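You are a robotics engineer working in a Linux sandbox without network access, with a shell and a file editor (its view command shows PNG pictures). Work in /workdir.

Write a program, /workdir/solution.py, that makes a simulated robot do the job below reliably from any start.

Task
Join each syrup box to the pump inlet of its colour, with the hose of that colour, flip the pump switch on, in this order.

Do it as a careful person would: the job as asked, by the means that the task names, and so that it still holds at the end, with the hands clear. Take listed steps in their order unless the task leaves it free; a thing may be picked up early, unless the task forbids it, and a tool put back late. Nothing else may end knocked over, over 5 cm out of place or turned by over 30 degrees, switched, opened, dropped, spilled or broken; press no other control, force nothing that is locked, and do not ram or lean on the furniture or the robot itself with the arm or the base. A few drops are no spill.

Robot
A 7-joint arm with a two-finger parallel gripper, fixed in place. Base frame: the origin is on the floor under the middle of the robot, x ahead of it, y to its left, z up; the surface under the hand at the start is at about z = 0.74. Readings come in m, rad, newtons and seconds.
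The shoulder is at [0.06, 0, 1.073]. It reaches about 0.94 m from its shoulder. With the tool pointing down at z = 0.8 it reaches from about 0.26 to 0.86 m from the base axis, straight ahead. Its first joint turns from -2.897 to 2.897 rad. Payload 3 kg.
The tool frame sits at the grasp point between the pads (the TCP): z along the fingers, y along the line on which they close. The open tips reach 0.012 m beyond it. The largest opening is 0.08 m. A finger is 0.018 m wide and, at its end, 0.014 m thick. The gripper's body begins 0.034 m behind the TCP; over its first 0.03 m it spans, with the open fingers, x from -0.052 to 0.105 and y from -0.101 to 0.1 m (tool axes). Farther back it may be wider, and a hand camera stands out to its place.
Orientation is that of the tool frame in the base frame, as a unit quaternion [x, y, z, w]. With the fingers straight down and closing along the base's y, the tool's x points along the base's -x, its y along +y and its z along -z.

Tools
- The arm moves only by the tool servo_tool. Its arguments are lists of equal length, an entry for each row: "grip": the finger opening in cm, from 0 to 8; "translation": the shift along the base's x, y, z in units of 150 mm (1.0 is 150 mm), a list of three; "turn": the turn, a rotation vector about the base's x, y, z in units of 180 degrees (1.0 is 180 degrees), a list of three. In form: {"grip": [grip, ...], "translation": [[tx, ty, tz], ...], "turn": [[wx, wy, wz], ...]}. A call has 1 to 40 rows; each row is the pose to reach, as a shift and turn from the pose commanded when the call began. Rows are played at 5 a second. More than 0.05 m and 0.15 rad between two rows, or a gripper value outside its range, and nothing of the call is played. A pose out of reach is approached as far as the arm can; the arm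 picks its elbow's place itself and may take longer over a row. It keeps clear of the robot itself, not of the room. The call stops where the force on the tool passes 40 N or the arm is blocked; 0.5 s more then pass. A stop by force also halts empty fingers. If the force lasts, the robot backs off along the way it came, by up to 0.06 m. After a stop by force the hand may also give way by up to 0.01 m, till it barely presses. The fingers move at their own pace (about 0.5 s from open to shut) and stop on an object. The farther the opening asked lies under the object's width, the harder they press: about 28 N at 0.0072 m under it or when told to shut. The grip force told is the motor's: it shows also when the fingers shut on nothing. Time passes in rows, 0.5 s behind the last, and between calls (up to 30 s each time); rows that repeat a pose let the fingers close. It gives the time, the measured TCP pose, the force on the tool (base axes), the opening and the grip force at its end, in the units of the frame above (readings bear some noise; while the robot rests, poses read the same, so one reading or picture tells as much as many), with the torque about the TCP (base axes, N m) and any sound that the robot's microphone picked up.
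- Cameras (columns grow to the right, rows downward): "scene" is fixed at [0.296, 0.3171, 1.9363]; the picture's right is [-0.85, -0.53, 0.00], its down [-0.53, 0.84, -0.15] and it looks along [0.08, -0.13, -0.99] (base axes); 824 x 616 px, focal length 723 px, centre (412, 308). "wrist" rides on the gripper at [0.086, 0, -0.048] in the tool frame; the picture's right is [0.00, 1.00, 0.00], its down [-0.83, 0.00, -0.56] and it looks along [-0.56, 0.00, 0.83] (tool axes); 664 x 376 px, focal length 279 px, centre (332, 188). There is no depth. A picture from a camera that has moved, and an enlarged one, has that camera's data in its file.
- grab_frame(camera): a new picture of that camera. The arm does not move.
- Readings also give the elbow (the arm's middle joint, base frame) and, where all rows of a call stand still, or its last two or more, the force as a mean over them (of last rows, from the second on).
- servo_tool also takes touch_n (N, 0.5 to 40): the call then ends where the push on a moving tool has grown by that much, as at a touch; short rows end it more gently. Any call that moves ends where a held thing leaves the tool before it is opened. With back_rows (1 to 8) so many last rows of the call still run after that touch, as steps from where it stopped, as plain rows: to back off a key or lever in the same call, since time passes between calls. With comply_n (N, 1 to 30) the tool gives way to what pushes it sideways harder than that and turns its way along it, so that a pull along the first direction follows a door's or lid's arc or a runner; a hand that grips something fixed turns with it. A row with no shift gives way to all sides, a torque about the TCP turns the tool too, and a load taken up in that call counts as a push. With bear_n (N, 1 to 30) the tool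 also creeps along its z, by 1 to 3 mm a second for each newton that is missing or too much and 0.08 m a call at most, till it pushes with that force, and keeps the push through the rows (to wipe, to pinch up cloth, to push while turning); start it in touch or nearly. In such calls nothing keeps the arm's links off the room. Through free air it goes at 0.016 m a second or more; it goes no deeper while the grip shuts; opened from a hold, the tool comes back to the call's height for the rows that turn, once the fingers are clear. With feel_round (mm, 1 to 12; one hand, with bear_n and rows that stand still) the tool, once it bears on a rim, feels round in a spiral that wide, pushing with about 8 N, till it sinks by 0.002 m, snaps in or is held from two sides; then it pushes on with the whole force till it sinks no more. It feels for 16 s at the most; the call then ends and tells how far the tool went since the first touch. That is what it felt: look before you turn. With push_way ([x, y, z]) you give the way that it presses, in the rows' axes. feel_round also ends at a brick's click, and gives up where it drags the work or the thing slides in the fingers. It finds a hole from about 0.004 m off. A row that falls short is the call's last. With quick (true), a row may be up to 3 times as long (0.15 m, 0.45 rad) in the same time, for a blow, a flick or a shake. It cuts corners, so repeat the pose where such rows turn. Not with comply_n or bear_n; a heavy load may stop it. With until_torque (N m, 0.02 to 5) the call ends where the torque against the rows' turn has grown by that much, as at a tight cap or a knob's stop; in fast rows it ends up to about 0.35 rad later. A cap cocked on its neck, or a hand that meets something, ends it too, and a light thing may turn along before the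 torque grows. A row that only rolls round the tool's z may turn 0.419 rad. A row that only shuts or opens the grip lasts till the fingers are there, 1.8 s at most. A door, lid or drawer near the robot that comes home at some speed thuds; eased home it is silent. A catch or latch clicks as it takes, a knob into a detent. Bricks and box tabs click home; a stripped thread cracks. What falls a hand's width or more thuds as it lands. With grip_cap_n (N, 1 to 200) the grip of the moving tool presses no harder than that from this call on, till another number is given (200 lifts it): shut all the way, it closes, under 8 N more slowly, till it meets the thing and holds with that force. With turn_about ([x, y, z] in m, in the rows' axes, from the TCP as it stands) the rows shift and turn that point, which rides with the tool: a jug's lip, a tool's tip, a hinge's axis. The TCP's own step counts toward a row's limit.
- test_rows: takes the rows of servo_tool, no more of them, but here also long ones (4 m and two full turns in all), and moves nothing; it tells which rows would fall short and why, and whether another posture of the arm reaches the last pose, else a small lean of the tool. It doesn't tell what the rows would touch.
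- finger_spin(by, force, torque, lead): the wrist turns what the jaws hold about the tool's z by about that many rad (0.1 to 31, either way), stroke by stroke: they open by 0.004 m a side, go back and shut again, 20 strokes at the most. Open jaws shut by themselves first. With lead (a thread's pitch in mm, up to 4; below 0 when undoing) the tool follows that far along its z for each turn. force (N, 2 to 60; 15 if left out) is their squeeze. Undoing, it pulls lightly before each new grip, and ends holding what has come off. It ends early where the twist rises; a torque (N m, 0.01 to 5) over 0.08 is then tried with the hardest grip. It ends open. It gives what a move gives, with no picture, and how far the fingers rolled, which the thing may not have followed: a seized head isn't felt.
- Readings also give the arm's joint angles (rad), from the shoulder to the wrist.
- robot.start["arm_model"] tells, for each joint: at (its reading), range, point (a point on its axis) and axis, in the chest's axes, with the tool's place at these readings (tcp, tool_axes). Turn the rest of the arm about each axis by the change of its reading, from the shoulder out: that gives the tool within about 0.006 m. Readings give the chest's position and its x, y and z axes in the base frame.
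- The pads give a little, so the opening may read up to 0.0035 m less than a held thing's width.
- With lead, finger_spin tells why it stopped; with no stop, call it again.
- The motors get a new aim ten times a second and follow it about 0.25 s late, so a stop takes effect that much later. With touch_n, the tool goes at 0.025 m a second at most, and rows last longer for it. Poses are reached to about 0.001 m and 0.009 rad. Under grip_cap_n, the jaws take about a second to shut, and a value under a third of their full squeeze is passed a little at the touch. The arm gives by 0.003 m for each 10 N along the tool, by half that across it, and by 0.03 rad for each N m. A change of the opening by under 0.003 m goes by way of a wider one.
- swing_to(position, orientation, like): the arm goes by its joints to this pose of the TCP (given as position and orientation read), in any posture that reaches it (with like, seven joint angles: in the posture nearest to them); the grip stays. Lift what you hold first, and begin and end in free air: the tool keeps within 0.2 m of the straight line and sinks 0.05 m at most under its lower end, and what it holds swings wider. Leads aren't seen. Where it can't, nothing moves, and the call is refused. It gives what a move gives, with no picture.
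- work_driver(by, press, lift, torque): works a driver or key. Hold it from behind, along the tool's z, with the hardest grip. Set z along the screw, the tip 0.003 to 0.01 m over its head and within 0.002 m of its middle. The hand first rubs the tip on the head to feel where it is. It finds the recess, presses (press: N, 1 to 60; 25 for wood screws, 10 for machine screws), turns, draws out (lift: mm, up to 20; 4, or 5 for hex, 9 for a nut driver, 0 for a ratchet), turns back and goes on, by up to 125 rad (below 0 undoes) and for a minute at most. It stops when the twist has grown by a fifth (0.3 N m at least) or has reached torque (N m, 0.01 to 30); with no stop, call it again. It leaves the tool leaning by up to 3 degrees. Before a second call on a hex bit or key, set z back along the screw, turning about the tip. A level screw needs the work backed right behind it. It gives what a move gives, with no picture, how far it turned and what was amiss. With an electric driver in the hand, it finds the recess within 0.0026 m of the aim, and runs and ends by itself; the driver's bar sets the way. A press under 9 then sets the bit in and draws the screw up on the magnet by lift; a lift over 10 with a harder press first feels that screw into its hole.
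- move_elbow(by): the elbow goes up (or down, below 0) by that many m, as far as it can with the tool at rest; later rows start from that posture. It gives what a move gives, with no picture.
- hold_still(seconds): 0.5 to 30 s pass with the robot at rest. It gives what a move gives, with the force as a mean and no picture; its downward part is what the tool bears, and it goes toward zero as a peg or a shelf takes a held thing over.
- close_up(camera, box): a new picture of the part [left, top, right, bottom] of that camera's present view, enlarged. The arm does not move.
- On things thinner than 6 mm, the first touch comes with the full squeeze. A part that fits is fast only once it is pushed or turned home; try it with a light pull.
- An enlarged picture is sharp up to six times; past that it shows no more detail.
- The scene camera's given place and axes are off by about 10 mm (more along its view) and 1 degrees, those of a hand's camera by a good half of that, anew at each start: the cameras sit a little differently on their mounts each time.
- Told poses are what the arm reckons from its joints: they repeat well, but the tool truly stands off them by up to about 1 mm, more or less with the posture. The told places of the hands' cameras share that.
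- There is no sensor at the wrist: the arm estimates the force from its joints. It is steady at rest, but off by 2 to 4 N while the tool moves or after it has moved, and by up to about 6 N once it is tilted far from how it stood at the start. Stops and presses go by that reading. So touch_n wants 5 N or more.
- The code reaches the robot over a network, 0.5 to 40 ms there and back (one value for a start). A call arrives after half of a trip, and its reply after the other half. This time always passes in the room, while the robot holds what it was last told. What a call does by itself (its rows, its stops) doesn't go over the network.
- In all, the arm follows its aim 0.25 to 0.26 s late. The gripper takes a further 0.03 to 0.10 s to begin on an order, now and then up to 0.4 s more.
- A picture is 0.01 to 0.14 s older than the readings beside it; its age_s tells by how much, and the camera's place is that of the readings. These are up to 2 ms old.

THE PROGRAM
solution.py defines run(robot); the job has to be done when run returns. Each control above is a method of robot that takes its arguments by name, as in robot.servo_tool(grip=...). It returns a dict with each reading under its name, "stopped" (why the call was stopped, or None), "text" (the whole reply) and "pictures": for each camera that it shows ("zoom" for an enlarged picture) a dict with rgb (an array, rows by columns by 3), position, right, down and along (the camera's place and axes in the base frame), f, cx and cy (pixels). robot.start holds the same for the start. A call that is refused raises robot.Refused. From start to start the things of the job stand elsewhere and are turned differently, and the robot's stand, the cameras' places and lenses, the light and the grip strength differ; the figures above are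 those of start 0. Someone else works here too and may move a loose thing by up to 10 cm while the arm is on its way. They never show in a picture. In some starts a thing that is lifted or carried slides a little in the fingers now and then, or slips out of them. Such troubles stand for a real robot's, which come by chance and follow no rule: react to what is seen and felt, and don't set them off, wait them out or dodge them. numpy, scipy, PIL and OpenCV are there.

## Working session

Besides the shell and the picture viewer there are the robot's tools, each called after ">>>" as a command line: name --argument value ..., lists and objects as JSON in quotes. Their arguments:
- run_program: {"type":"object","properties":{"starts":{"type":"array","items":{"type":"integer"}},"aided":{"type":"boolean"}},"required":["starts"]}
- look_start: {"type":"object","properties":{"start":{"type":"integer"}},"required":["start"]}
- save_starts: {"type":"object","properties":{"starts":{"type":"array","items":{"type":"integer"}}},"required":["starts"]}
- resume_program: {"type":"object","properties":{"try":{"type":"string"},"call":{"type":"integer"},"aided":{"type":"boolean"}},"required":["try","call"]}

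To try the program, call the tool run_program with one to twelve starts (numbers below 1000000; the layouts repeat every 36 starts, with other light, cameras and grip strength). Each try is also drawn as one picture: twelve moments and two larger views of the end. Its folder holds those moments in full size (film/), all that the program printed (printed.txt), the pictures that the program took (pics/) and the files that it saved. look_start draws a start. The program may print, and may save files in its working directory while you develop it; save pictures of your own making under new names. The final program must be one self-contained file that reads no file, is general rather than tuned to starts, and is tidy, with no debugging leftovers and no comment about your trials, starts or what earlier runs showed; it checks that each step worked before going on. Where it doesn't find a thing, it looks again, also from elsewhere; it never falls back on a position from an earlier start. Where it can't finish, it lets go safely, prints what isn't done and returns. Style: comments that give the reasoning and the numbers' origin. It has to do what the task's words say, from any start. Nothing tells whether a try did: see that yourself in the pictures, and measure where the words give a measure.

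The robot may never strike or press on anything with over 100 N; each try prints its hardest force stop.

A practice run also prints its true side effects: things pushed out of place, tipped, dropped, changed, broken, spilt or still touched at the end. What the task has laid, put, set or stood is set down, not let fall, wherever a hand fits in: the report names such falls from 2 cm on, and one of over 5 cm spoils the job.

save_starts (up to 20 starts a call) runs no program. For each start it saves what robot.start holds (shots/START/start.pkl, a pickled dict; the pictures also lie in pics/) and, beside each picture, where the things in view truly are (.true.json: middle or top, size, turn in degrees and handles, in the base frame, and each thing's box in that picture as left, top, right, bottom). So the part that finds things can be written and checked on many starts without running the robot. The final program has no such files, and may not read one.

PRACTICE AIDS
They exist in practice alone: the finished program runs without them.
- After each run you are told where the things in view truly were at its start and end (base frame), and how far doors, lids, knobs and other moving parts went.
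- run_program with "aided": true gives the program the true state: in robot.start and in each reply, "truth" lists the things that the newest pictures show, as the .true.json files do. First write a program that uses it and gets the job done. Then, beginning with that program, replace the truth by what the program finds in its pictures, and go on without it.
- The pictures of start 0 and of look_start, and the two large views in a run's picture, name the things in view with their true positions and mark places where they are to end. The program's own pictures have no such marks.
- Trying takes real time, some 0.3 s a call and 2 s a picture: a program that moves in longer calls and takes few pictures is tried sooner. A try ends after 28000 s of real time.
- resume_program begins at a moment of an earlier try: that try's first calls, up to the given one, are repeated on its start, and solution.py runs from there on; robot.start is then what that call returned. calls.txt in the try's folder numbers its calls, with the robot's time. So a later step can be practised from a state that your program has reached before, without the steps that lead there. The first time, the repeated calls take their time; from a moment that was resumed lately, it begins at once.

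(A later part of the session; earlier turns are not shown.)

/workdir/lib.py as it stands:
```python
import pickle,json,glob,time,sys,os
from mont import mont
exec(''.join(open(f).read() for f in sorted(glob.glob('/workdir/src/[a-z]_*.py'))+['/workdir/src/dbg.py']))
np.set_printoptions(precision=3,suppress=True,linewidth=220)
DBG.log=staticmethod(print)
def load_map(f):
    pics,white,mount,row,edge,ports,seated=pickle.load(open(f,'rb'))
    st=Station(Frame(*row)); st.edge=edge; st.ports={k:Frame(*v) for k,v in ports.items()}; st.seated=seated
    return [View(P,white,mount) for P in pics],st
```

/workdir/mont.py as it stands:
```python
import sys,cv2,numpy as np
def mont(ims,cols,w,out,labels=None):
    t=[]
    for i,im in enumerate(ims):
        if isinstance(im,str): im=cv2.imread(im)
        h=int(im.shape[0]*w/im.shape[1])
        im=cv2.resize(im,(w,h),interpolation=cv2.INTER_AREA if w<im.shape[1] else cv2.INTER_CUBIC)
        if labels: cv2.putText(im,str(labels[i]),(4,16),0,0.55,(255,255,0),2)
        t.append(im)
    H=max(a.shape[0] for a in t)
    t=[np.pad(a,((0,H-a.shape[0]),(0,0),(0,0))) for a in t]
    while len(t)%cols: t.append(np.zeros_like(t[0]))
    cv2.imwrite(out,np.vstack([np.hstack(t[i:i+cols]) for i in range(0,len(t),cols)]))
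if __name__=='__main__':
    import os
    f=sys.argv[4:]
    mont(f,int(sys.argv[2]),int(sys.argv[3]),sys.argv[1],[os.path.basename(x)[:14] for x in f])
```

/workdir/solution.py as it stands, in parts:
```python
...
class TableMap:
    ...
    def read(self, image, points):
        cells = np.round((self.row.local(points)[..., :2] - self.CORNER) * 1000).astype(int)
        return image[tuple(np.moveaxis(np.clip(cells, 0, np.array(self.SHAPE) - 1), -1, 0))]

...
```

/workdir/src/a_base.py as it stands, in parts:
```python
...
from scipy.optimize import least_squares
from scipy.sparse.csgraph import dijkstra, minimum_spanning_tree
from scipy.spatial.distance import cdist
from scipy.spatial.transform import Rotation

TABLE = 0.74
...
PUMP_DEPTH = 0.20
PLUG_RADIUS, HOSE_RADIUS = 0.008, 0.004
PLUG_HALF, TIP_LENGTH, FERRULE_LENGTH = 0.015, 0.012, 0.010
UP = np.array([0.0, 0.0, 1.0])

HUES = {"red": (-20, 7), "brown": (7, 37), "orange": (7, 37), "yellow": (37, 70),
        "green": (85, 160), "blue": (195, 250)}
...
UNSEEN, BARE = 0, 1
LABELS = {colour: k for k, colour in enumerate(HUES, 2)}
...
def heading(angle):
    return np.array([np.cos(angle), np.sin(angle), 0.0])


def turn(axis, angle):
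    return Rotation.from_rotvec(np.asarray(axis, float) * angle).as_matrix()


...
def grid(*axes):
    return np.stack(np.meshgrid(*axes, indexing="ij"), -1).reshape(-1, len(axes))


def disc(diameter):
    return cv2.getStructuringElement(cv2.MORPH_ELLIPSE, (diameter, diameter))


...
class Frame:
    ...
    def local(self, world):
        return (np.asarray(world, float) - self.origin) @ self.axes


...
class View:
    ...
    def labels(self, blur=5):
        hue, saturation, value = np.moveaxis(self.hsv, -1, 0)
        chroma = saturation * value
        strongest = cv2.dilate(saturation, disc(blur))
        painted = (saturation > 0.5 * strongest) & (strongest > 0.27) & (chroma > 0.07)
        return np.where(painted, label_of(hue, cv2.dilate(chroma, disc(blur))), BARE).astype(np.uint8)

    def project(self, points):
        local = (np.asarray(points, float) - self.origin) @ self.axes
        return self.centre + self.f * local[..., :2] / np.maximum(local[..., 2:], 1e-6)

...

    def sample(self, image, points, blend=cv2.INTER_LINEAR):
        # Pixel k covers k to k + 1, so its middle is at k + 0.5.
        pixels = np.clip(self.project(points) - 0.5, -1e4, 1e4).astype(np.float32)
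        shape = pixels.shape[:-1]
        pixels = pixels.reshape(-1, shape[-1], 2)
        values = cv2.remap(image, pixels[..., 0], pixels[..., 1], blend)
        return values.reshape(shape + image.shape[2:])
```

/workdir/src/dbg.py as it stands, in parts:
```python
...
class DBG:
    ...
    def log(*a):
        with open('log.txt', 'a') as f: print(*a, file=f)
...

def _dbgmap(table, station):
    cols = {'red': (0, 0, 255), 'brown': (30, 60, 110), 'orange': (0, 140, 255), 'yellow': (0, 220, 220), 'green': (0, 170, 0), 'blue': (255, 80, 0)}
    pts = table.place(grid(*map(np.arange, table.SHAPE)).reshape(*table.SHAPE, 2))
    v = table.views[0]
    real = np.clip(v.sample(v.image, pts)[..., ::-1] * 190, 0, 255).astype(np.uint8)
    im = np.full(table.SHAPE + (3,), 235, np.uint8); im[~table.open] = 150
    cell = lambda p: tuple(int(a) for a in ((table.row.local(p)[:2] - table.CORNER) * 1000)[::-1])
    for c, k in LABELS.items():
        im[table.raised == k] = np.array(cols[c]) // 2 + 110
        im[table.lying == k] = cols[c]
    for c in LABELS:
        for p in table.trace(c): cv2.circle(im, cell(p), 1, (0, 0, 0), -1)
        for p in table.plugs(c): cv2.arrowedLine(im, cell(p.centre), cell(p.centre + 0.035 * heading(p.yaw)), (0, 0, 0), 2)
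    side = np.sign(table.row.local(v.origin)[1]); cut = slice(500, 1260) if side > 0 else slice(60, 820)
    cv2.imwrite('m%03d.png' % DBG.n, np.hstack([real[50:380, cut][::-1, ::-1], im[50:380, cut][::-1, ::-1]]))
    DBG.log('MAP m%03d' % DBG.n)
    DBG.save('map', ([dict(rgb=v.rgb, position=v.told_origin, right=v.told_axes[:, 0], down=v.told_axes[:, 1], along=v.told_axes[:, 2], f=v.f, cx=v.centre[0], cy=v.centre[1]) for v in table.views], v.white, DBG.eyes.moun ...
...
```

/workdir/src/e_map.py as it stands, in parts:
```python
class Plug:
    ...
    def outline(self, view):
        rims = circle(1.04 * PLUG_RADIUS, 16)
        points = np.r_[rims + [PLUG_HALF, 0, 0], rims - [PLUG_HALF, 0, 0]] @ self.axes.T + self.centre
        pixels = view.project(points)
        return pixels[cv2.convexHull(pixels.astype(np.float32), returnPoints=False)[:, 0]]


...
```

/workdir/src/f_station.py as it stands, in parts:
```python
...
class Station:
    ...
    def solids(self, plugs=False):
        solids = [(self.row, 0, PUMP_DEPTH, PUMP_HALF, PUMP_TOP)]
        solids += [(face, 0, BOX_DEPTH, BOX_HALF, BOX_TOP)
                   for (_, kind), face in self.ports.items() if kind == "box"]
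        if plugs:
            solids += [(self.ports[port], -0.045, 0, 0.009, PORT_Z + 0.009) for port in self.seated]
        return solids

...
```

```bash
cd /workdir && grep -n -A34 'JOIN red inlet' runs/014_start33/log.txt | cut -c1-230; grep -n -A28 "aim ('blue'" runs/014_start33/log.txt | cut -c1-200; python3 mont.py tmp/m.png 3 440 runs/014_start33/h00*.png runs/014_start33/h01*.png
```

```text
49:JOIN red inlet
50-swing 1.1 [ 2.3  1.1 -1.5  2.2  0.8  1.3  1.8] margin 0.26
51-  t47.3 [0.3621, 0.3788, 0.9854] [-41.6, -1.5, -6.8] F [0.0, -1.0, 4.4] w 0.0259 q [1.4, -0.0, -0.6, 2.3, 0.0, 1.0, 1.6]   
52-  t49.8 [0.368, 0.3686, 0.9404] [-86.4, 20.1, 0.1] F [-0.1, 0.2, 2.6] w 0.0259 q [2.3, 1.0, -1.5, 2.2, 0.8, 1.3, 1.8]   
53-  t50.7 [0.3688, 0.3682, 0.8699] [-86.3, 20.2, -0.0] F [3.2, -0.2, 3.1] w 0.0259 q [2.3, 1.1, -1.4, 2.2, 0.9, 1.2, 1.8]   
54-  t51.8 [0.3687, 0.3677, 0.8] [-86.3, 20.1, 0.0] F [2.1, -0.1, 4.4] w 0.0259 q [2.2, 1.1, -1.2, 2.2, 1.0, 1.1, 1.8]   
55-fit red [0.3681 0.3585 0.7507] [-84.1  -2.8] bias -0.94 n [54, 52] agree 53.0
56-  t52.9 [0.3669, 0.371, 0.7788] [-84.0, 17.3, -0.1] F [2.0, -2.1, 3.0] w 0.0259 q [2.2, 1.2, -1.2, 2.2, 1.1, 1.0, 1.8]   
57-  t54.8 [0.3666, 0.3713, 0.7586] [-84.0, 17.3, -0.0] F [1.6, -1.0, 3.4] w 0.0259 q [2.1, 1.2, -1.1, 2.2, 1.1, 1.0, 1.8]   
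58-  t55.7 [0.3666, 0.3713, 0.7586] [-84.0, 17.3, -0.0] F [1.6, -1.3, 3.5] w 0.0144 q [2.1, 1.2, -1.1, 2.2, 1.1, 1.0, 1.8]   
59-  t57.3 [0.3661, 0.3708, 0.8348] [-84.0, 17.3, -0.1] F [1.9, -2.0, 3.9] w 0.0144 q [2.2, 1.1, -1.3, 2.2, 1.0, 1.1, 1.8]   
60-swing 3.5 [ 1.   0.3 -0.3  2.4 -0.7  0.2  1.4] margin 0.61
61-  t58.6 [0.3871, 0.366, 0.8374] [-63.7, 18.4, -1.2] F [1.1, -2.5, 0.8] w 0.0144 q [2.1, 0.7, -1.1, 2.3, 0.6, 0.8, 1.7]   
62-  t60.0 [0.4084, 0.3608, 0.8399] [-42.5, 17.8, -1.7] F [-0.1, 0.8, -0.9] w 0.0144 q [1.8, 0.5, -0.8, 2.4, 0.1, 0.5, 1.6]   
63-  t61.4 [0.4285, 0.3547, 0.8417] [-21.0, 18.2, -1.0] F [2.7, -0.9, 2.3] w 0.0144 q [1.4, 0.3, -0.5, 2.4, -0.4, 0.4, 1.6]   
64-  t62.7 [0.4489, 0.3502, 0.8443] [0.1, 20.3, 0.1] F [2.4, -1.3, 0.2] w 0.0144 q [1.0, 0.3, -0.3, 2.4, -0.8, 0.2, 1.4]   
65-aim ('red', 'inlet') 35 [ 0.1 -0.   0.1] 36
66-  t64.9 [0.4785, 0.3498, 0.7925] [0.1, 20.3, 0.1] F [1.7, -1.0, 0.3] w 0.0144 q [1.0, 0.5, -0.3, 2.3, -0.8, 0.1, 1.5]   
67-  t66.6 [0.4891, 0.3501, 0.7923] [0.1, 20.2, 0.1] F [-4.5, 1.2, 1.0] w 0.0144 q [0.9, 0.5, -0.3, 2.3, -0.7, 0.1, 1.4]   
68-  t67.3 [0.4896, 0.3501, 0.7923] [0.1, 20.1, -0.0] F [-9.5, -0.9, 2.5] w 0.0144 q [0.9, 0.5, -0.3, 2.3, -0.7, 0.1, 1.4]   
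69-  t68.1 [0.49, 0.3501, 0.7925] [0.2, 20.0, -0.0] F [-12.4, -0.6, 3.5] w 0.0144 q [0.9, 0.5, -0.3, 2.3, -0.7, 0.1, 1.4]   
70-  t68.8 [0.4909, 0.3503, 0.7922] [0.3, 19.9, -0.1] F [-14.7, -1.3, 3.4] w 0.0144 q [0.9, 0.5, -0.3, 2.3, -0.7, 0.1, 1.4]   
71-  t69.5 [0.4917, 0.3503, 0.7918] [0.2, 19.8, -0.0] F [-19.6, -2.6, 3.8] w 0.0144 q [0.9, 0.5, -0.3, 2.3, -0.7, 0.1, 1.4]   
72-  t71.1 [0.4833, 0.3502, 0.792] [0.1, 20.3, -0.0] F [0.9, -1.3, -0.5] w 0.0144 q [1.0, 0.5, -0.3, 2.3, -0.7, 0.1, 1.4]   
73-  t80.8 [0.4926, 0.3483, 0.796] [0.8, 19.9, -0.0] F [0.9, -0.3, -1.2] w 0.0144 q [0.9, 0.5, -0.3, 2.3, -0.7, 0.1, 1.4] stopped in row 4: it sank and bears again, or is held from two sides; the c  [0.0056, -0.0017, 0.003]
74-  t81.6 [0.4926, 0.3483, 0.7962] [0.8, 19.9, 0.1] F [4.2, 1.1, -2.3] w 0.0144 q [0.9, 0.5, -0.3, 2.3, -0.7, 0.1, 1.4]   
75-  t82.3 [0.4926, 0.3484, 0.7962] [0.7, 20.0, -0.0] F [0.2, -0.8, 0.2] w 0.0144 q [0.9, 0.5, -0.3, 2.3, -0.7, 0.1, 1.4]   
76-  t83.0 [0.4926, 0.3485, 0.7963] [0.9, 19.8, -0.0] F [-4.0, -0.7, -1.0] w 0.0144 q [0.9, 0.5, -0.3, 2.3, -0.7, 0.1, 1.4]   
77-  t83.7 [0.4928, 0.3488, 0.796] [0.9, 19.7, -0.0] F [-10.1, -1.7, 1.3] w 0.0144 q [0.9, 0.5, -0.3, 2.3, -0.7, 0.1, 1.4]   
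78-  t84.5 [0.4946, 0.3487, 0.7962] [1.1, 19.6, 0.1] F [-10.1, 0.8, -0.9] w 0.0144 q [0.9, 0.5, -0.3, 2.3, -0.7, 0.1, 1.4]   
79-  t85.2 [0.4967, 0.3491, 0.796] [0.9, 19.6, -0.0] F [-10.0, 0.1, -0.1] w 0.0144 q [0.9, 0.5, -0.3, 2.3, -0.7, 0.1, 1.4]  snap 
80-  t85.9 [0.4967, 0.3491, 0.7961] [0.9, 19.5, -0.0] F [0.1, -0.5, -1.5] w 0.0144 q [0.9, 0.5, -0.3, 2.3, -0.7, 0.1, 1.3]   
81-  t86.8 [0.4966, 0.3491, 0.7973] [0.9, 19.5, -0.0] F [0.5, -1.2, 0.4] w 0.0226 q [0.9, 0.5, -0.3, 2.3, -0.7, 0.1, 1.3]   
82-  t87.9 [0.4883, 0.3484, 0.8367] [0.9, 19.5, -0.0] F [-0.5, 0.7, 0.5] w 0.0226 q [0.9, 0.4, -0.2, 2.3, -0.7, 0.2, 1.3]   
83-SEATED ('red', 'inlet')
269:aim ('blue', 'inlet') 37 [ 0.  -0.1  0.2] 40
270-  t251.9 [0.4794, 0.3098, 0.7919] [-0.1, 20.0, -0.1] F [1.8, -1.4, 1.0] w 0.0144 q [0.8, 0.5, -0.2, 2.4, -1.1, 0.1, 1.6]   
271-  t253.6 [0.4896, 0.3101, 0.7917] [-0.1, 19.8, -0.1] F [-3.3, -0.7, 0.1] w 0.0144 q [0.8, 0.5, -0.2, 2.3, -1.0, 0.1, 1.6]   
272-  t254.3 [0.4905, 0.3101, 0.7917] [-0.1, 19.9, -0.1] F [-8.2, -2.1, 3.2] w 0.0144 q [0.8, 0.5, -0.2, 2.3, -1.0, 0.1, 1.6]   
273-  t255.1 [0.4912, 0.3102, 0.7916] [-0.0, 19.8, -0.1] F [-11.2, -2.3, 4.2] w 0.0144 q [0.7, 0.5, -0.2, 2.3, -1.0, 0.1, 1.6]   
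274-  t255.8 [0.4917, 0.31, 0.7918] [-0.0, 19.8, -0.1] F [-13.7, -2.2, 4.2] w 0.0144 q [0.7, 0.5, -0.2, 2.3, -1.0, 0.1, 1.6]   
275-  t256.5 [0.4931, 0.3104, 0.7916] [0.1, 19.6, -0.2] F [-17.5, -3.0, 4.8] w 0.0144 q [0.7, 0.5, -0.2, 2.3, -1.0, 0.1, 1.6]   
276-  t258.1 [0.483, 0.3101, 0.792] [-0.1, 20.0, -0.1] F [-0.5, -1.8, 2.8] w 0.0144 q [0.8, 0.5, -0.2, 2.3, -1.0, 0.1, 1.6]   
277-  t269.4 [0.4938, 0.3087, 0.7951] [1.5, 19.0, -0.2] F [-1.7, -1.0, -0.7] w 0.0144 q [0.7, 0.5, -0.2, 2.3, -1.0, 0.1, 1.5] stopped in row 4: it sank and bears again, or is held from two sides; the 
278-  t270.4 [0.4937, 0.3086, 0.795] [1.5, 19.1, -0.2] F [4.8, 0.8, -1.4] w 0.0144 q [0.7, 0.5, -0.2, 2.3, -1.0, 0.1, 1.5]   
279-  t271.1 [0.4937, 0.3087, 0.795] [1.3, 19.0, -0.3] F [2.3, -1.4, 0.1] w 0.0144 q [0.7, 0.5, -0.2, 2.3, -1.0, 0.1, 1.5]   
280-  t271.8 [0.4937, 0.3088, 0.795] [1.5, 19.0, -0.2] F [-2.9, -1.9, 0.7] w 0.0144 q [0.7, 0.5, -0.2, 2.3, -1.0, 0.1, 1.5]   
281-  t272.5 [0.4938, 0.309, 0.795] [1.5, 18.8, -0.4] F [-8.8, -2.6, 2.2] w 0.0144 q [0.7, 0.5, -0.2, 2.3, -1.0, 0.1, 1.5]   
282-  t273.3 [0.4952, 0.3092, 0.7949] [1.6, 18.8, -0.4] F [-10.6, -1.0, 1.5] w 0.0144 q [0.7, 0.5, -0.1, 2.3, -0.9, 0.1, 1.5]   
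283-  t274.0 [0.4971, 0.3091, 0.7949] [1.7, 18.8, -0.4] F [-9.9, 0.1, 2.0] w 0.0144 q [0.7, 0.5, -0.1, 2.3, -0.9, 0.1, 1.5]  snap 
284-  t274.7 [0.4971, 0.3092, 0.7948] [1.5, 18.9, -0.2] F [0.3, -0.2, 0.2] w 0.0144 q [0.7, 0.5, -0.2, 2.3, -1.0, 0.1, 1.5]   
285-  t275.6 [0.4972, 0.3092, 0.7948] [1.4, 18.8, -0.7] F [-0.3, -0.6, -0.1] w 0.0226 q [0.7, 0.5, -0.1, 2.3, -0.9, 0.1, 1.5]   
286-  t276.7 [0.4883, 0.3091, 0.8357] [1.4, 18.8, -0.7] F [2.1, -1.7, 1.4] w 0.0226 q [0.6, 0.3, -0.1, 2.4, -0.8, 0.2, 1.4]   
287-SEATED ('blue', 'inlet')
288-  t277.9 [0.4881, 0.3087, 0.94] [1.5, 18.4, -0.5] F [-0.8, -2.1, 0.8] w 0.0255 q [0.5, 0.1, 0.1, 2.4, -0.5, 0.4, 1.0]   
289-swing 0.6 [ 0.9 -0.  -0.   2.2  0.2  1.1  0.8] margin 0.82
290-  t279.7 [0.355, 0.39, 1.0295] [0.0, -13.2, -0.1] F [-0.6, -1.3, 2.3] w 0.0255 q [0.6, -0.0, 0.2, 2.2, 0.2, 1.1, 0.8]   
291-swing 0.6 [0.8 0.6 0.  1.4 0.3 1.5 0.8] margin 0.96
292-  t281.9 [0.4448, 0.5295, 1.0297] [0.2, -25.0, -0.1] F [0.5, 0.1, 4.2] w 0.0255 q [0.8, 0.6, 0.1, 1.4, 0.3, 1.5, 0.8]   
293-MAP m017
294-shift? brown cost 3.5 missing 0.20 plug [-0.402  0.165] -145 to [-0.169  0.04 ] turn 75 grip [-0.233  0.282] [34.  0.]
295-SHIFT brown
296-swing 0.6 [ 1.2  0.3 -0.   2.1 -0.   0.8  0.6] margin 0.93
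297-  t285.4 [0.2912, 0.531, 0.9398] [33.7, -0.1, -0.2] F [2.1, -0.7, 2.7] w 0.0255 q [1.1, 0.3, 0.0, 2.1, -0.0, 0.8, 0.6]   
```

View /workdir/tmp/m.png

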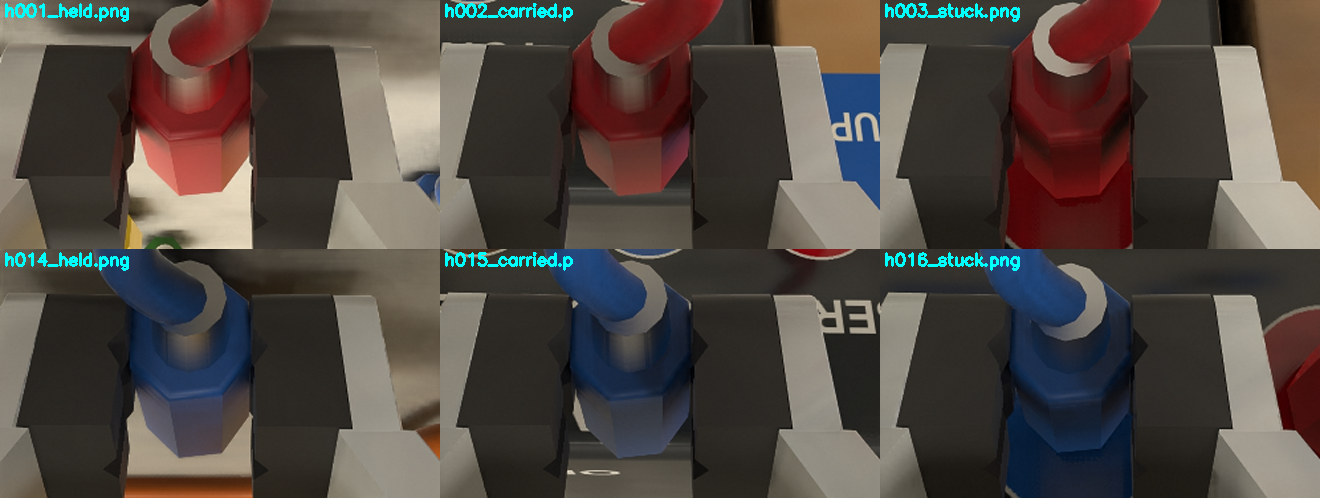

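```bash
cd /workdir && ls runs/014_start33/pics | grep png | tr '\n' ' '; cat runs/014_start33/pics/$(ls runs/014_start33/pics | grep json | sed -n 20p); grep -n "close_up" runs/014_start33/calls.txt | head -30
```

```text
000_scene.png 000_wrist.png 005_wrist.png 006_zoom.png 008_zoom.png 012_zoom.png 015_zoom.png 019_zoom.png 023_zoom.png 034_zoom.png 037_wrist.png 039_wrist.png 044_zoom.png 046_zoom.png 051_zoom.png 058_zoom.png 059_zoom.png 067_zoom.png 084_wrist.png 087_wrist.png 094_wrist.png 096_wrist.png 103_wrist.png 106_wrist.png 126_wrist.png 129_wrist.png 135_wrist.png 138_wrist.png 159_wrist.png 161_wrist.png 168_wrist.png 170_wrist.png 177_wrist.png 179_wrist.png 185_wrist.png 188_wrist.png 204_wrist.png 207_wrist.png 211_zoom.png 213_zoom.png 217_zoom.png 225_zoom.png 226_zoom.png 234_zoom.png 249_wrist.png 251_wrist.png 270_wrist.png 272_wrist.png {"position": [0.3872, 0.5291, 1.1083], "right": [-0.0039, 1.0, 0.0008], "down": [0.9877, 0.0036, 0.1565], "along": [0.1565, 0.0013, -0.9877], "f": 278.7, "cx": 332.0, "cy": 188.0, "age_s": 0.052}5:5 7.6 s close_up
7:7 10.3 s close_up
10:10 14.6 s close_up
13:13 17.3 s close_up
16:16 21.5 s close_up
19:19 26.8 s close_up
28:28 40.0 s close_up
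36:36 50.7 s close_up
38:38 51.8 s close_up
42:42 55.7 s close_up
48:48 62.7 s close_up
49:49 62.7 s close_up
56:56 69.5 s close_up
174:174 236.2 s close_up
176:176 237.3 s close_up
180:180 241.3 s close_up
186:186 249.7 s close_up
187:187 249.7 s close_up
194:194 256.5 s close_up
```

```bash
cd /workdir && cat >> lib.py <<'EOF'
def load_pic(f,white=None,mount=None):
    P=json.load(open(f.replace('.png','.json'))); P['rgb']=cv2.imread(f)[...,::-1].copy()
    return View(P,white,mount)
EOF
cat > t_fit.py <<'EOF'
from lib import *
R='runs/014_start33/'
pics,white,mount,*_=pickle.load(open(R+'d000_map.pkl','rb'))
ims=[]
for col,fs,p in (('red',('044','046'),Plug([0.3681,0.3585,0.7507],np.radians(-84.1),np.radians(-2.8))),('blue',('211','213'),Plug([0.3948,0.2217,0.7497],np.radians(-63.7),np.radians(-3.8)))):
    for f in fs:
        v=load_pic(R+f'pics/{f}_zoom.png',white,mount)
        im=np.clip(v.image[...,::-1]*200,0,255).astype(np.uint8)
        sc=v.f/np.linalg.norm(p.centre-v.origin)/1000
        m=np.uint8(v.labels(int(2*sc)|1)==LABELS[col])
        c=v.project(p.centre); k=3
        im=cv2.resize(im,None,fx=k,fy=k,interpolation=cv2.INTER_CUBIC); m=cv2.resize(m,None,fx=k,fy=k,interpolation=cv2.INTER_NEAREST)
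        cv2.drawContours(im,cv2.findContours(m,cv2.RETR_LIST,cv2.CHAIN_APPROX_NONE)[0],-1,(0,255,255),1)
        cv2.polylines(im,[np.int32(p.outline(v)*k)],True,(0,255,0),1)
        h=int(26*sc*k); x,y=(c*k).astype(int); ims.append(im[max(y-h,0):y+h,x-h:x+h]); print(sc,v.rgb.shape)
mont(ims,4,400,'tmp/m.png')
EOF
python3 t_fit.py
```

```text
6.441823273993847 (376, 664, 3)
6.464438553828837 (376, 664, 3)
6.44159381498877 (376, 664, 3)
6.501733776428712 (376, 664, 3)
```

View /workdir/tmp/m.png

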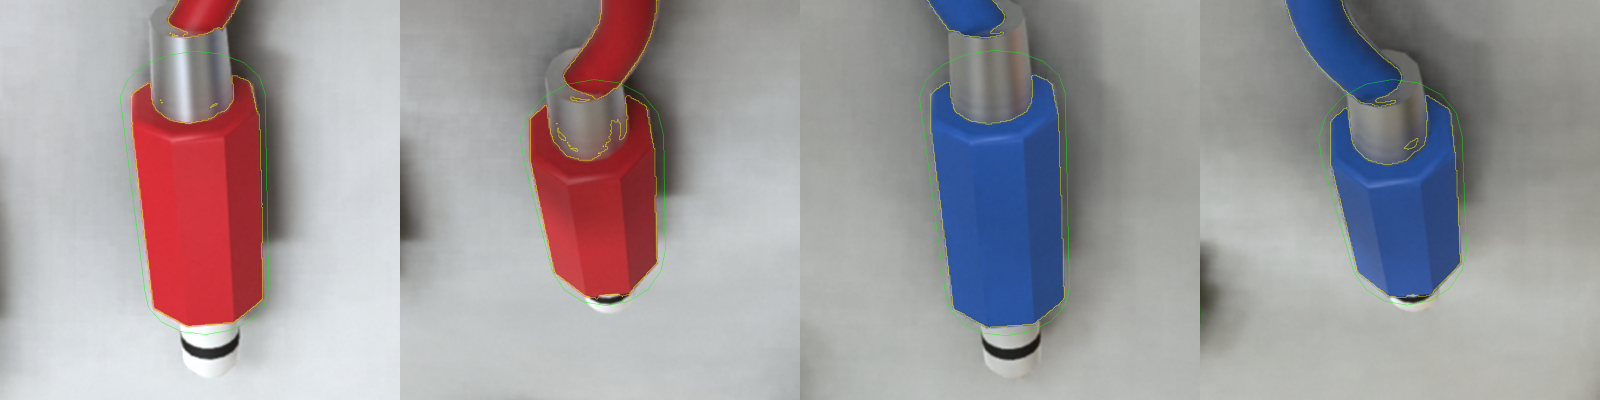

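```bash
cd /workdir && cp -r src tmp/src_v1 && cat > src/e_map.py <<'EOF'
class Plug:
    def __init__(self, centre, yaw, pitch=0.0):
        self.centre, self.yaw, self.pitch = np.array(centre, float), yaw, pitch
        self.axes = turn(UP, yaw) @ turn((0, -1, 0), pitch)

    def world(self, local):
        return np.asarray(local, float) @ self.axes.T + self.centre

    def borders(self, eye):
        """Where the body's colour ends as seen from behind: points, ways along and ways out, in its axes."""
        _, y, z = (eye - self.centre) @ self.axes
        facing, grazing = np.arctan2(z, y), np.arccos(BODY_RADIUS / np.hypot(y, z))
        axis, borders = np.array([1.0, 0, 0]), []
        for angle in facing + np.linspace(-1.1, 1.1, 11):
            spoke = np.array([0, np.cos(angle), np.sin(angle)])
            borders += [(PLUG_HALF * axis + BODY_RADIUS * spoke, np.cross(axis, spoke), axis),
                        (-PLUG_HALF * axis + FERRULE_RADIUS * spoke, np.cross(axis, spoke), -axis)]
        for angle, x in grid([facing - grazing, facing + grazing], np.linspace(-0.012, 0.012, 11)):
            spoke = np.array([0, np.cos(angle), np.sin(angle)])
            borders.append((x * axis + BODY_RADIUS * spoke, axis, spoke))
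        return np.swapaxes(borders, 0, 1)


def fit_plug(views, colour, plug):
    scales = [view.f / np.linalg.norm(plug.centre - view.origin) / 1000 for view in views]
    kin = [LABELS[other] for other in HUES if HUES[other] == HUES[colour]]
    masks = [np.float32(np.isin(view.labels(int(2 * scale) | 1), kin)) for view, scale in zip(views, scales)]
    for span in (7.0, 5.0, 3.0, 1.5, 1.0):
        found = []
        for view, mask, scale in zip(views, masks, scales):
            points, along, out = plug.borders(view.origin)
            pixels = view.project(plug.world(points))
            along, out = [view.project(plug.world(points + 1e-4 * way)) - pixels for way in (along, out)]
            normals = along[:, ::-1] * [1, -1] / np.linalg.norm(along, axis=1, keepdims=True)
            normals *= np.sign((normals * out).sum(1, keepdims=True))
            steps = np.linspace(-span, span, 57) * scale
            lines = pixels[:, None] + normals[:, None] * steps[:, None]
            inside = cv2.remap(mask, np.float32(lines - 0.5), None, cv2.INTER_LINEAR) > 0.5
            distance = np.where(inside[:, :-1] & ~inside[:, 1:], abs(steps[:-1]), np.inf)
            good = np.isfinite(distance.min(1))
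            border = (lines[:, :-1] + lines[:, 1:])[good, distance[good].argmin(1)] / 2
            found.append((view, points[good], border, normals[good] / scale))

        def misfit(values):
            trial = Plug(values[:3], *values[3:])
            return np.concatenate([[(values[2] - TABLE - PLUG_RADIUS) / 0.004, values[4] / 0.2]]
                                  + [((view.project(trial.world(points)) - border) * normals).sum(1)
                                     for view, points, border, normals in found])

        fit = least_squares(misfit, [*plug.centre, plug.yaw, plug.pitch], loss="cauchy", f_scale=span / 3,
                            x_scale=[1e-3] * 3 + [0.05] * 2, max_nfev=20)
        plug = Plug(fit.x[:3], *fit.x[3:])
    agreeing = (abs(fit.fun) < 0.5).sum() / len(views)
    DBG.log('fit', colour, np.round(fit.x[:3], 4), np.round(np.degrees(fit.x[3:]), 1), 'agree', agreeing)
    return plug if agreeing > 26 else None


def find_edge(views, row):
    depths, line = np.arange(-0.31, -0.17, 0.001), np.arange(-0.1, 0.1, 0.002)
    strengths = []
    for view in views:
        points = grid(depths, line + row.local(view.origin)[1], [TABLE]).reshape(len(depths), -1, 3)
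        profile = np.median(view.sample(view.image, row.world(points)), 1)
        strengths.append(np.linalg.norm(profile[4:] - profile[:-4], axis=1))
    return depths[2 + np.min(strengths, 0).argmax()]


class Sheet:
    """One picture laid flat on the table in 1 mm cells, with the height at which a second one agrees."""
    CORNER, SHAPE = np.array([-0.29, -0.66]), (400, 1320)
    HEIGHTS = np.arange(0.004, 0.053, 0.004)

    def __init__(self, views, labels, station):
        (view, other), row = views, station.row
        u, v = (np.arange(count) / 1000 + corner for count, corner in zip(self.SHAPE, self.CORNER))
        flat = row.world(grid(u, v, [TABLE + PLUG_RADIUS])).reshape(*self.SHAPE, 3)
        self.labels = view.sample(labels[0], flat, cv2.INTER_NEAREST)
        self.labels[u < station.edge - 0.02] = UNSEEN
        cells = self.labels > BARE
        own, rays = self.labels[cells], flat[cells] - view.origin
        best, self.points = np.full(len(own), -np.inf), flat
        agreement, points = np.zeros(self.SHAPE, np.float32), flat[cells]
        weight = cv2.blur(np.float32(cells), (11, 11))[cells]
        for height in self.HEIGHTS:
            level = view.origin + rays * (TABLE + height - view.origin[2]) / rays[:, 2:]
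            seen = other.pick(labels[1], level)
            agreement[cells] = np.where(seen == own, 1.0, 0.5 * (seen != BARE))
            score = cv2.blur(agreement, (11, 11))[cells] / weight - 5 * abs(height - PLUG_RADIUS)
            points[score > best], best = level[score > best], np.maximum(score, best)
        self.points[cells] = points
        self.labels[cells] = np.where(best > 0.25, own, UNSEEN)

    def plugs(self, colour):
        cells = np.uint8(self.labels == LABELS[colour])
        thick = cv2.morphologyEx(cv2.morphologyEx(cells, cv2.MORPH_CLOSE, disc(3)), cv2.MORPH_OPEN, disc(13))
        count, parts = cv2.connectedComponents(thick)
        strand = self.points[(cells > 0) & (cv2.dilate(thick, disc(7)) == 0)][:, :2]
        for part in range(1, count):
            centre = self.points[(parts == part) & (cells > 0)].mean(0)
            outline = self.points[(parts == part) & (cells > 0)][:, :2]
            spreads, axes = np.linalg.eigh(np.cov(outline.T))
            width, length = np.sqrt(12 * spreads)
            if not (0.021 < length < 0.044 and 0.011 < width < 0.022):
                continue
            # The hose leaves the rear end, past the bare ferrule.
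            ahead, astern = [(np.linalg.norm(strand - centre[:2] - way * 0.033 * axes[:, 1], axis=1) < 0.011).sum()
                             for way in (1, -1)]
            if max(ahead, astern) > 15 + 1.5 * min(ahead, astern):
                x, y = axes[:, 1] * np.sign(astern - ahead)
                yield Plug(centre, np.arctan2(y, x))


class TableMap:
    def __init__(self, views, station):
        self.views = views
        labels = [view.labels() for view in views]
        for view, image in zip(views, labels):
            for frame, near, far, half, top in station.solids():
                corners = frame.world(grid([near - 0.005, far], [-half - 0.004, half + 0.004], [TABLE, top + 0.004]))
                outline = cv2.convexHull(np.clip(view.project(corners), -9e3, 9e3).astype(np.int32))
                cv2.fillConvexPoly(image, outline, UNSEEN)
        self.sheets = [Sheet(views[::way], labels[::way], station) for way in (1, -1)]
        self.hoses, self.plugs = {}, {}
        for colour in HUES:
            points = []
            for sheet in self.sheets:
                cells = cv2.morphologyEx(np.uint8(sheet.labels == LABELS[colour]), cv2.MORPH_OPEN, disc(3))
                points.append(sheet.points[::2, ::2][cells[::2, ::2] > 0])
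            self.hoses[colour], self.plugs[colour] = np.concatenate(points), []
            for plug in (plug for sheet in self.sheets for plug in sheet.plugs(colour)):
                if all(np.linalg.norm(plug.centre - known.centre) > 0.02 for known in self.plugs[colour]):
                    self.plugs[colour].append(plug)
EOF
python3 - <<'EOF'
import re
p='/workdir/src/a_base.py'; s=open(p).read()
s=s.replace("PLUG_RADIUS, HOSE_RADIUS = 0.008, 0.004\n","PLUG_RADIUS, HOSE_RADIUS = 0.008, 0.004\nBODY_RADIUS, FERRULE_RADIUS = 0.0077, 0.005\n")
s=s.replace("    def sample(self, image, points, blend","""    def pick(self, image, points):
        pixels = self.project(points)
        columns, rows = np.clip(pixels, 0, self.size - 1).astype(int).T
        return image[rows, columns] * ((pixels >= 0) & (pixels < self.size)).all(1)

    def sample(self, image, points, blend""")
s=s.replace("from scipy.sparse.csgraph import dijkstra, minimum_spanning_tree\nfrom scipy.spatial.distance import cdist\n","from scipy.spatial import cKDTree\n")
open(p,'w').write(s)
p='/workdir/src/dbg.py'; s=open(p).read()
a=s.index('def _dbgmap'); b=s.index("    DBG.log('MAP m%03d'")
s=s[:a]+'''def _dbgdraw(table, station):
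    cols = {'red': (0, 0, 255), 'brown': (30, 60, 110), 'orange': (0, 140, 255), 'yellow': (0, 220, 220), 'green': (0, 170, 0), 'blue': (255, 80, 0)}
    row = station.row; v = table.views[0]
    side = np.sign(np.mean([row.local(w.origin)[1] for w in table.views]))
    v0 = 0.58 if side > 0 else 0.2
    pts = row.world(grid(0.03 - np.arange(330) / 1000, v0 - np.arange(780) / 1000, [0.748])).reshape(330, 780, 3)
    real = np.clip(v.sample(v.image, pts)[..., ::-1] * 190, 0, 255).astype(np.uint8)
    im = np.full((330, 780, 3), 235, np.uint8); im[int((0.03 - station.edge) * 1000):] = 170
    def cell(p):
        l = row.local(p); return int((v0 - l[1]) * 1000), int((0.03 - l[0]) * 1000)
    for c in LABELS:
        for p in table.hoses[c]:
            w = min(max(p[2] - 0.75, 0) / 0.05, 0.7); x, y = cell(p)
            if 0 <= x < 779 and 0 <= y < 329: im[y:y + 2, x:x + 2] = np.array(cols[c]) * (1 - w) + 235 * w
    for c in LABELS:
        for p in table.plugs[c]:
            cv2.arrowedLine(im, cell(p.centre), cell(p.centre + 0.035 * heading(p.yaw)), (0, 0, 0), 2)
            cv2.putText(im, '%d' % round((p.centre[2] - TABLE) * 1000), cell(p.centre + 0.012 * row.axes[:, 0]), 0, 0.45, (0, 0, 0), 1)
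    for f in station.ports.values(): cv2.line(im, cell(f.world([0, -0.015, 0])), cell(f.world([0, 0.015, 0])), (0, 0, 0), 2)
    DBG.cell = cell
    return real, im
def _dbgmap(table, station):
    DBG.last = 'm%03d.png' % DBG.n; DBG.pair = _dbgdraw(table, station); v = table.views[0]
    cv2.imwrite(DBG.last, np.hstack(DBG.pair))
'''+s[b:]
open(p,'w').write(s)
EOF
cat > t_fit.py <<'EOF'
from lib import *
R='runs/014_start33/'
pics,white,mount,*_=pickle.load(open(R+'d000_map.pkl','rb'))
rng=np.random.default_rng(0)
for col,fs,p in (('red',('044','046'),Plug([0.3681,0.3585,0.748],np.radians(-84.1))),('blue',('211','213'),Plug([0.3948,0.2217,0.748],np.radians(-63.7)))):
    vs=[load_pic(R+f'pics/{f}_zoom.png',white,mount) for f in fs]
    for k in range(6):
        t=time.time(); fit_plug(vs,col,Plug(p.centre+rng.normal(size=3)*0.003,p.yaw+rng.normal()*0.1))
    print(time.time()-t)
EOF
python3 t_fit.py
cat > t_map.py <<'EOF'
from lib import *
ims=[]
for f in sys.argv[1:]:
    views,st=load_map(f); t=time.time(); T=TableMap(views,st); print(f,time.time()-t,{c:len(p) for c,p in T.plugs.items()})
    ims.append(np.hstack(_dbgdraw(T,st)))
mont(ims,1,1400,'tmp/m.png')
EOF
sed -i 's/^from lib import \*/from lib import *\nfrom lib import _dbgdraw/' t_map.py; python3 t_map.py runs/014_start33/d000_map.pkl runs/014_start33/d007_map.pkl runs/014_start33/d013_map.pkl runs/014_start33/d017_map.pkl
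```

```text
fit red [0.368 0.357 0.749] [-84.5  -0.9] agree 40.0
fit red [0.368 0.357 0.749] [-84.4  -0.9] agree 40.0
fit red [0.368 0.357 0.749] [-84.6  -1.1] agree 39.5
fit red [0.368 0.357 0.749] [-84.5  -0.9] agree 40.0
fit red [0.368 0.357 0.749] [-84.5  -1. ] agree 39.5
fit red [0.368 0.357 0.749] [-84.4  -0.9] agree 40.0
0.07901549339294434
fit blue [0.395 0.221 0.748] [-63.6  -2.3] agree 42.5
fit blue [0.395 0.221 0.748] [-63.6  -2.3] agree 42.0
fit blue [0.395 0.221 0.748] [-63.6  -2.3] agree 43.0
fit blue [0.395 0.221 0.748] [-63.7  -2.3] agree 43.0
fit blue [0.395 0.221 0.748] [-63.6  -2.3] agree 43.0
fit blue [0.395 0.221 0.748] [-63.7  -2.3] agree 43.0
0.0520017147064209
runs/014_start33/d000_map.pkl 0.4295766353607178 {'red': 2, 'brown': 2, 'orange': 1, 'yellow': 1, 'green': 1, 'blue': 2}
runs/014_start33/d007_map.pkl 0.39270472526550293 {'red': 1, 'brown': 2, 'orange': 1, 'yellow': 1, 'green': 1, 'blue': 2}
runs/014_start33/d013_map.pkl 0.36551403999328613 {'red': 1, 'brown': 2, 'orange': 1, 'yellow': 1, 'green': 1, 'blue': 2}
runs/014_start33/d017_map.pkl 0.35466718673706055 {'red': 1, 'brown': 2, 'orange': 1, 'yellow': 1, 'green': 1, 'blue': 1}
```

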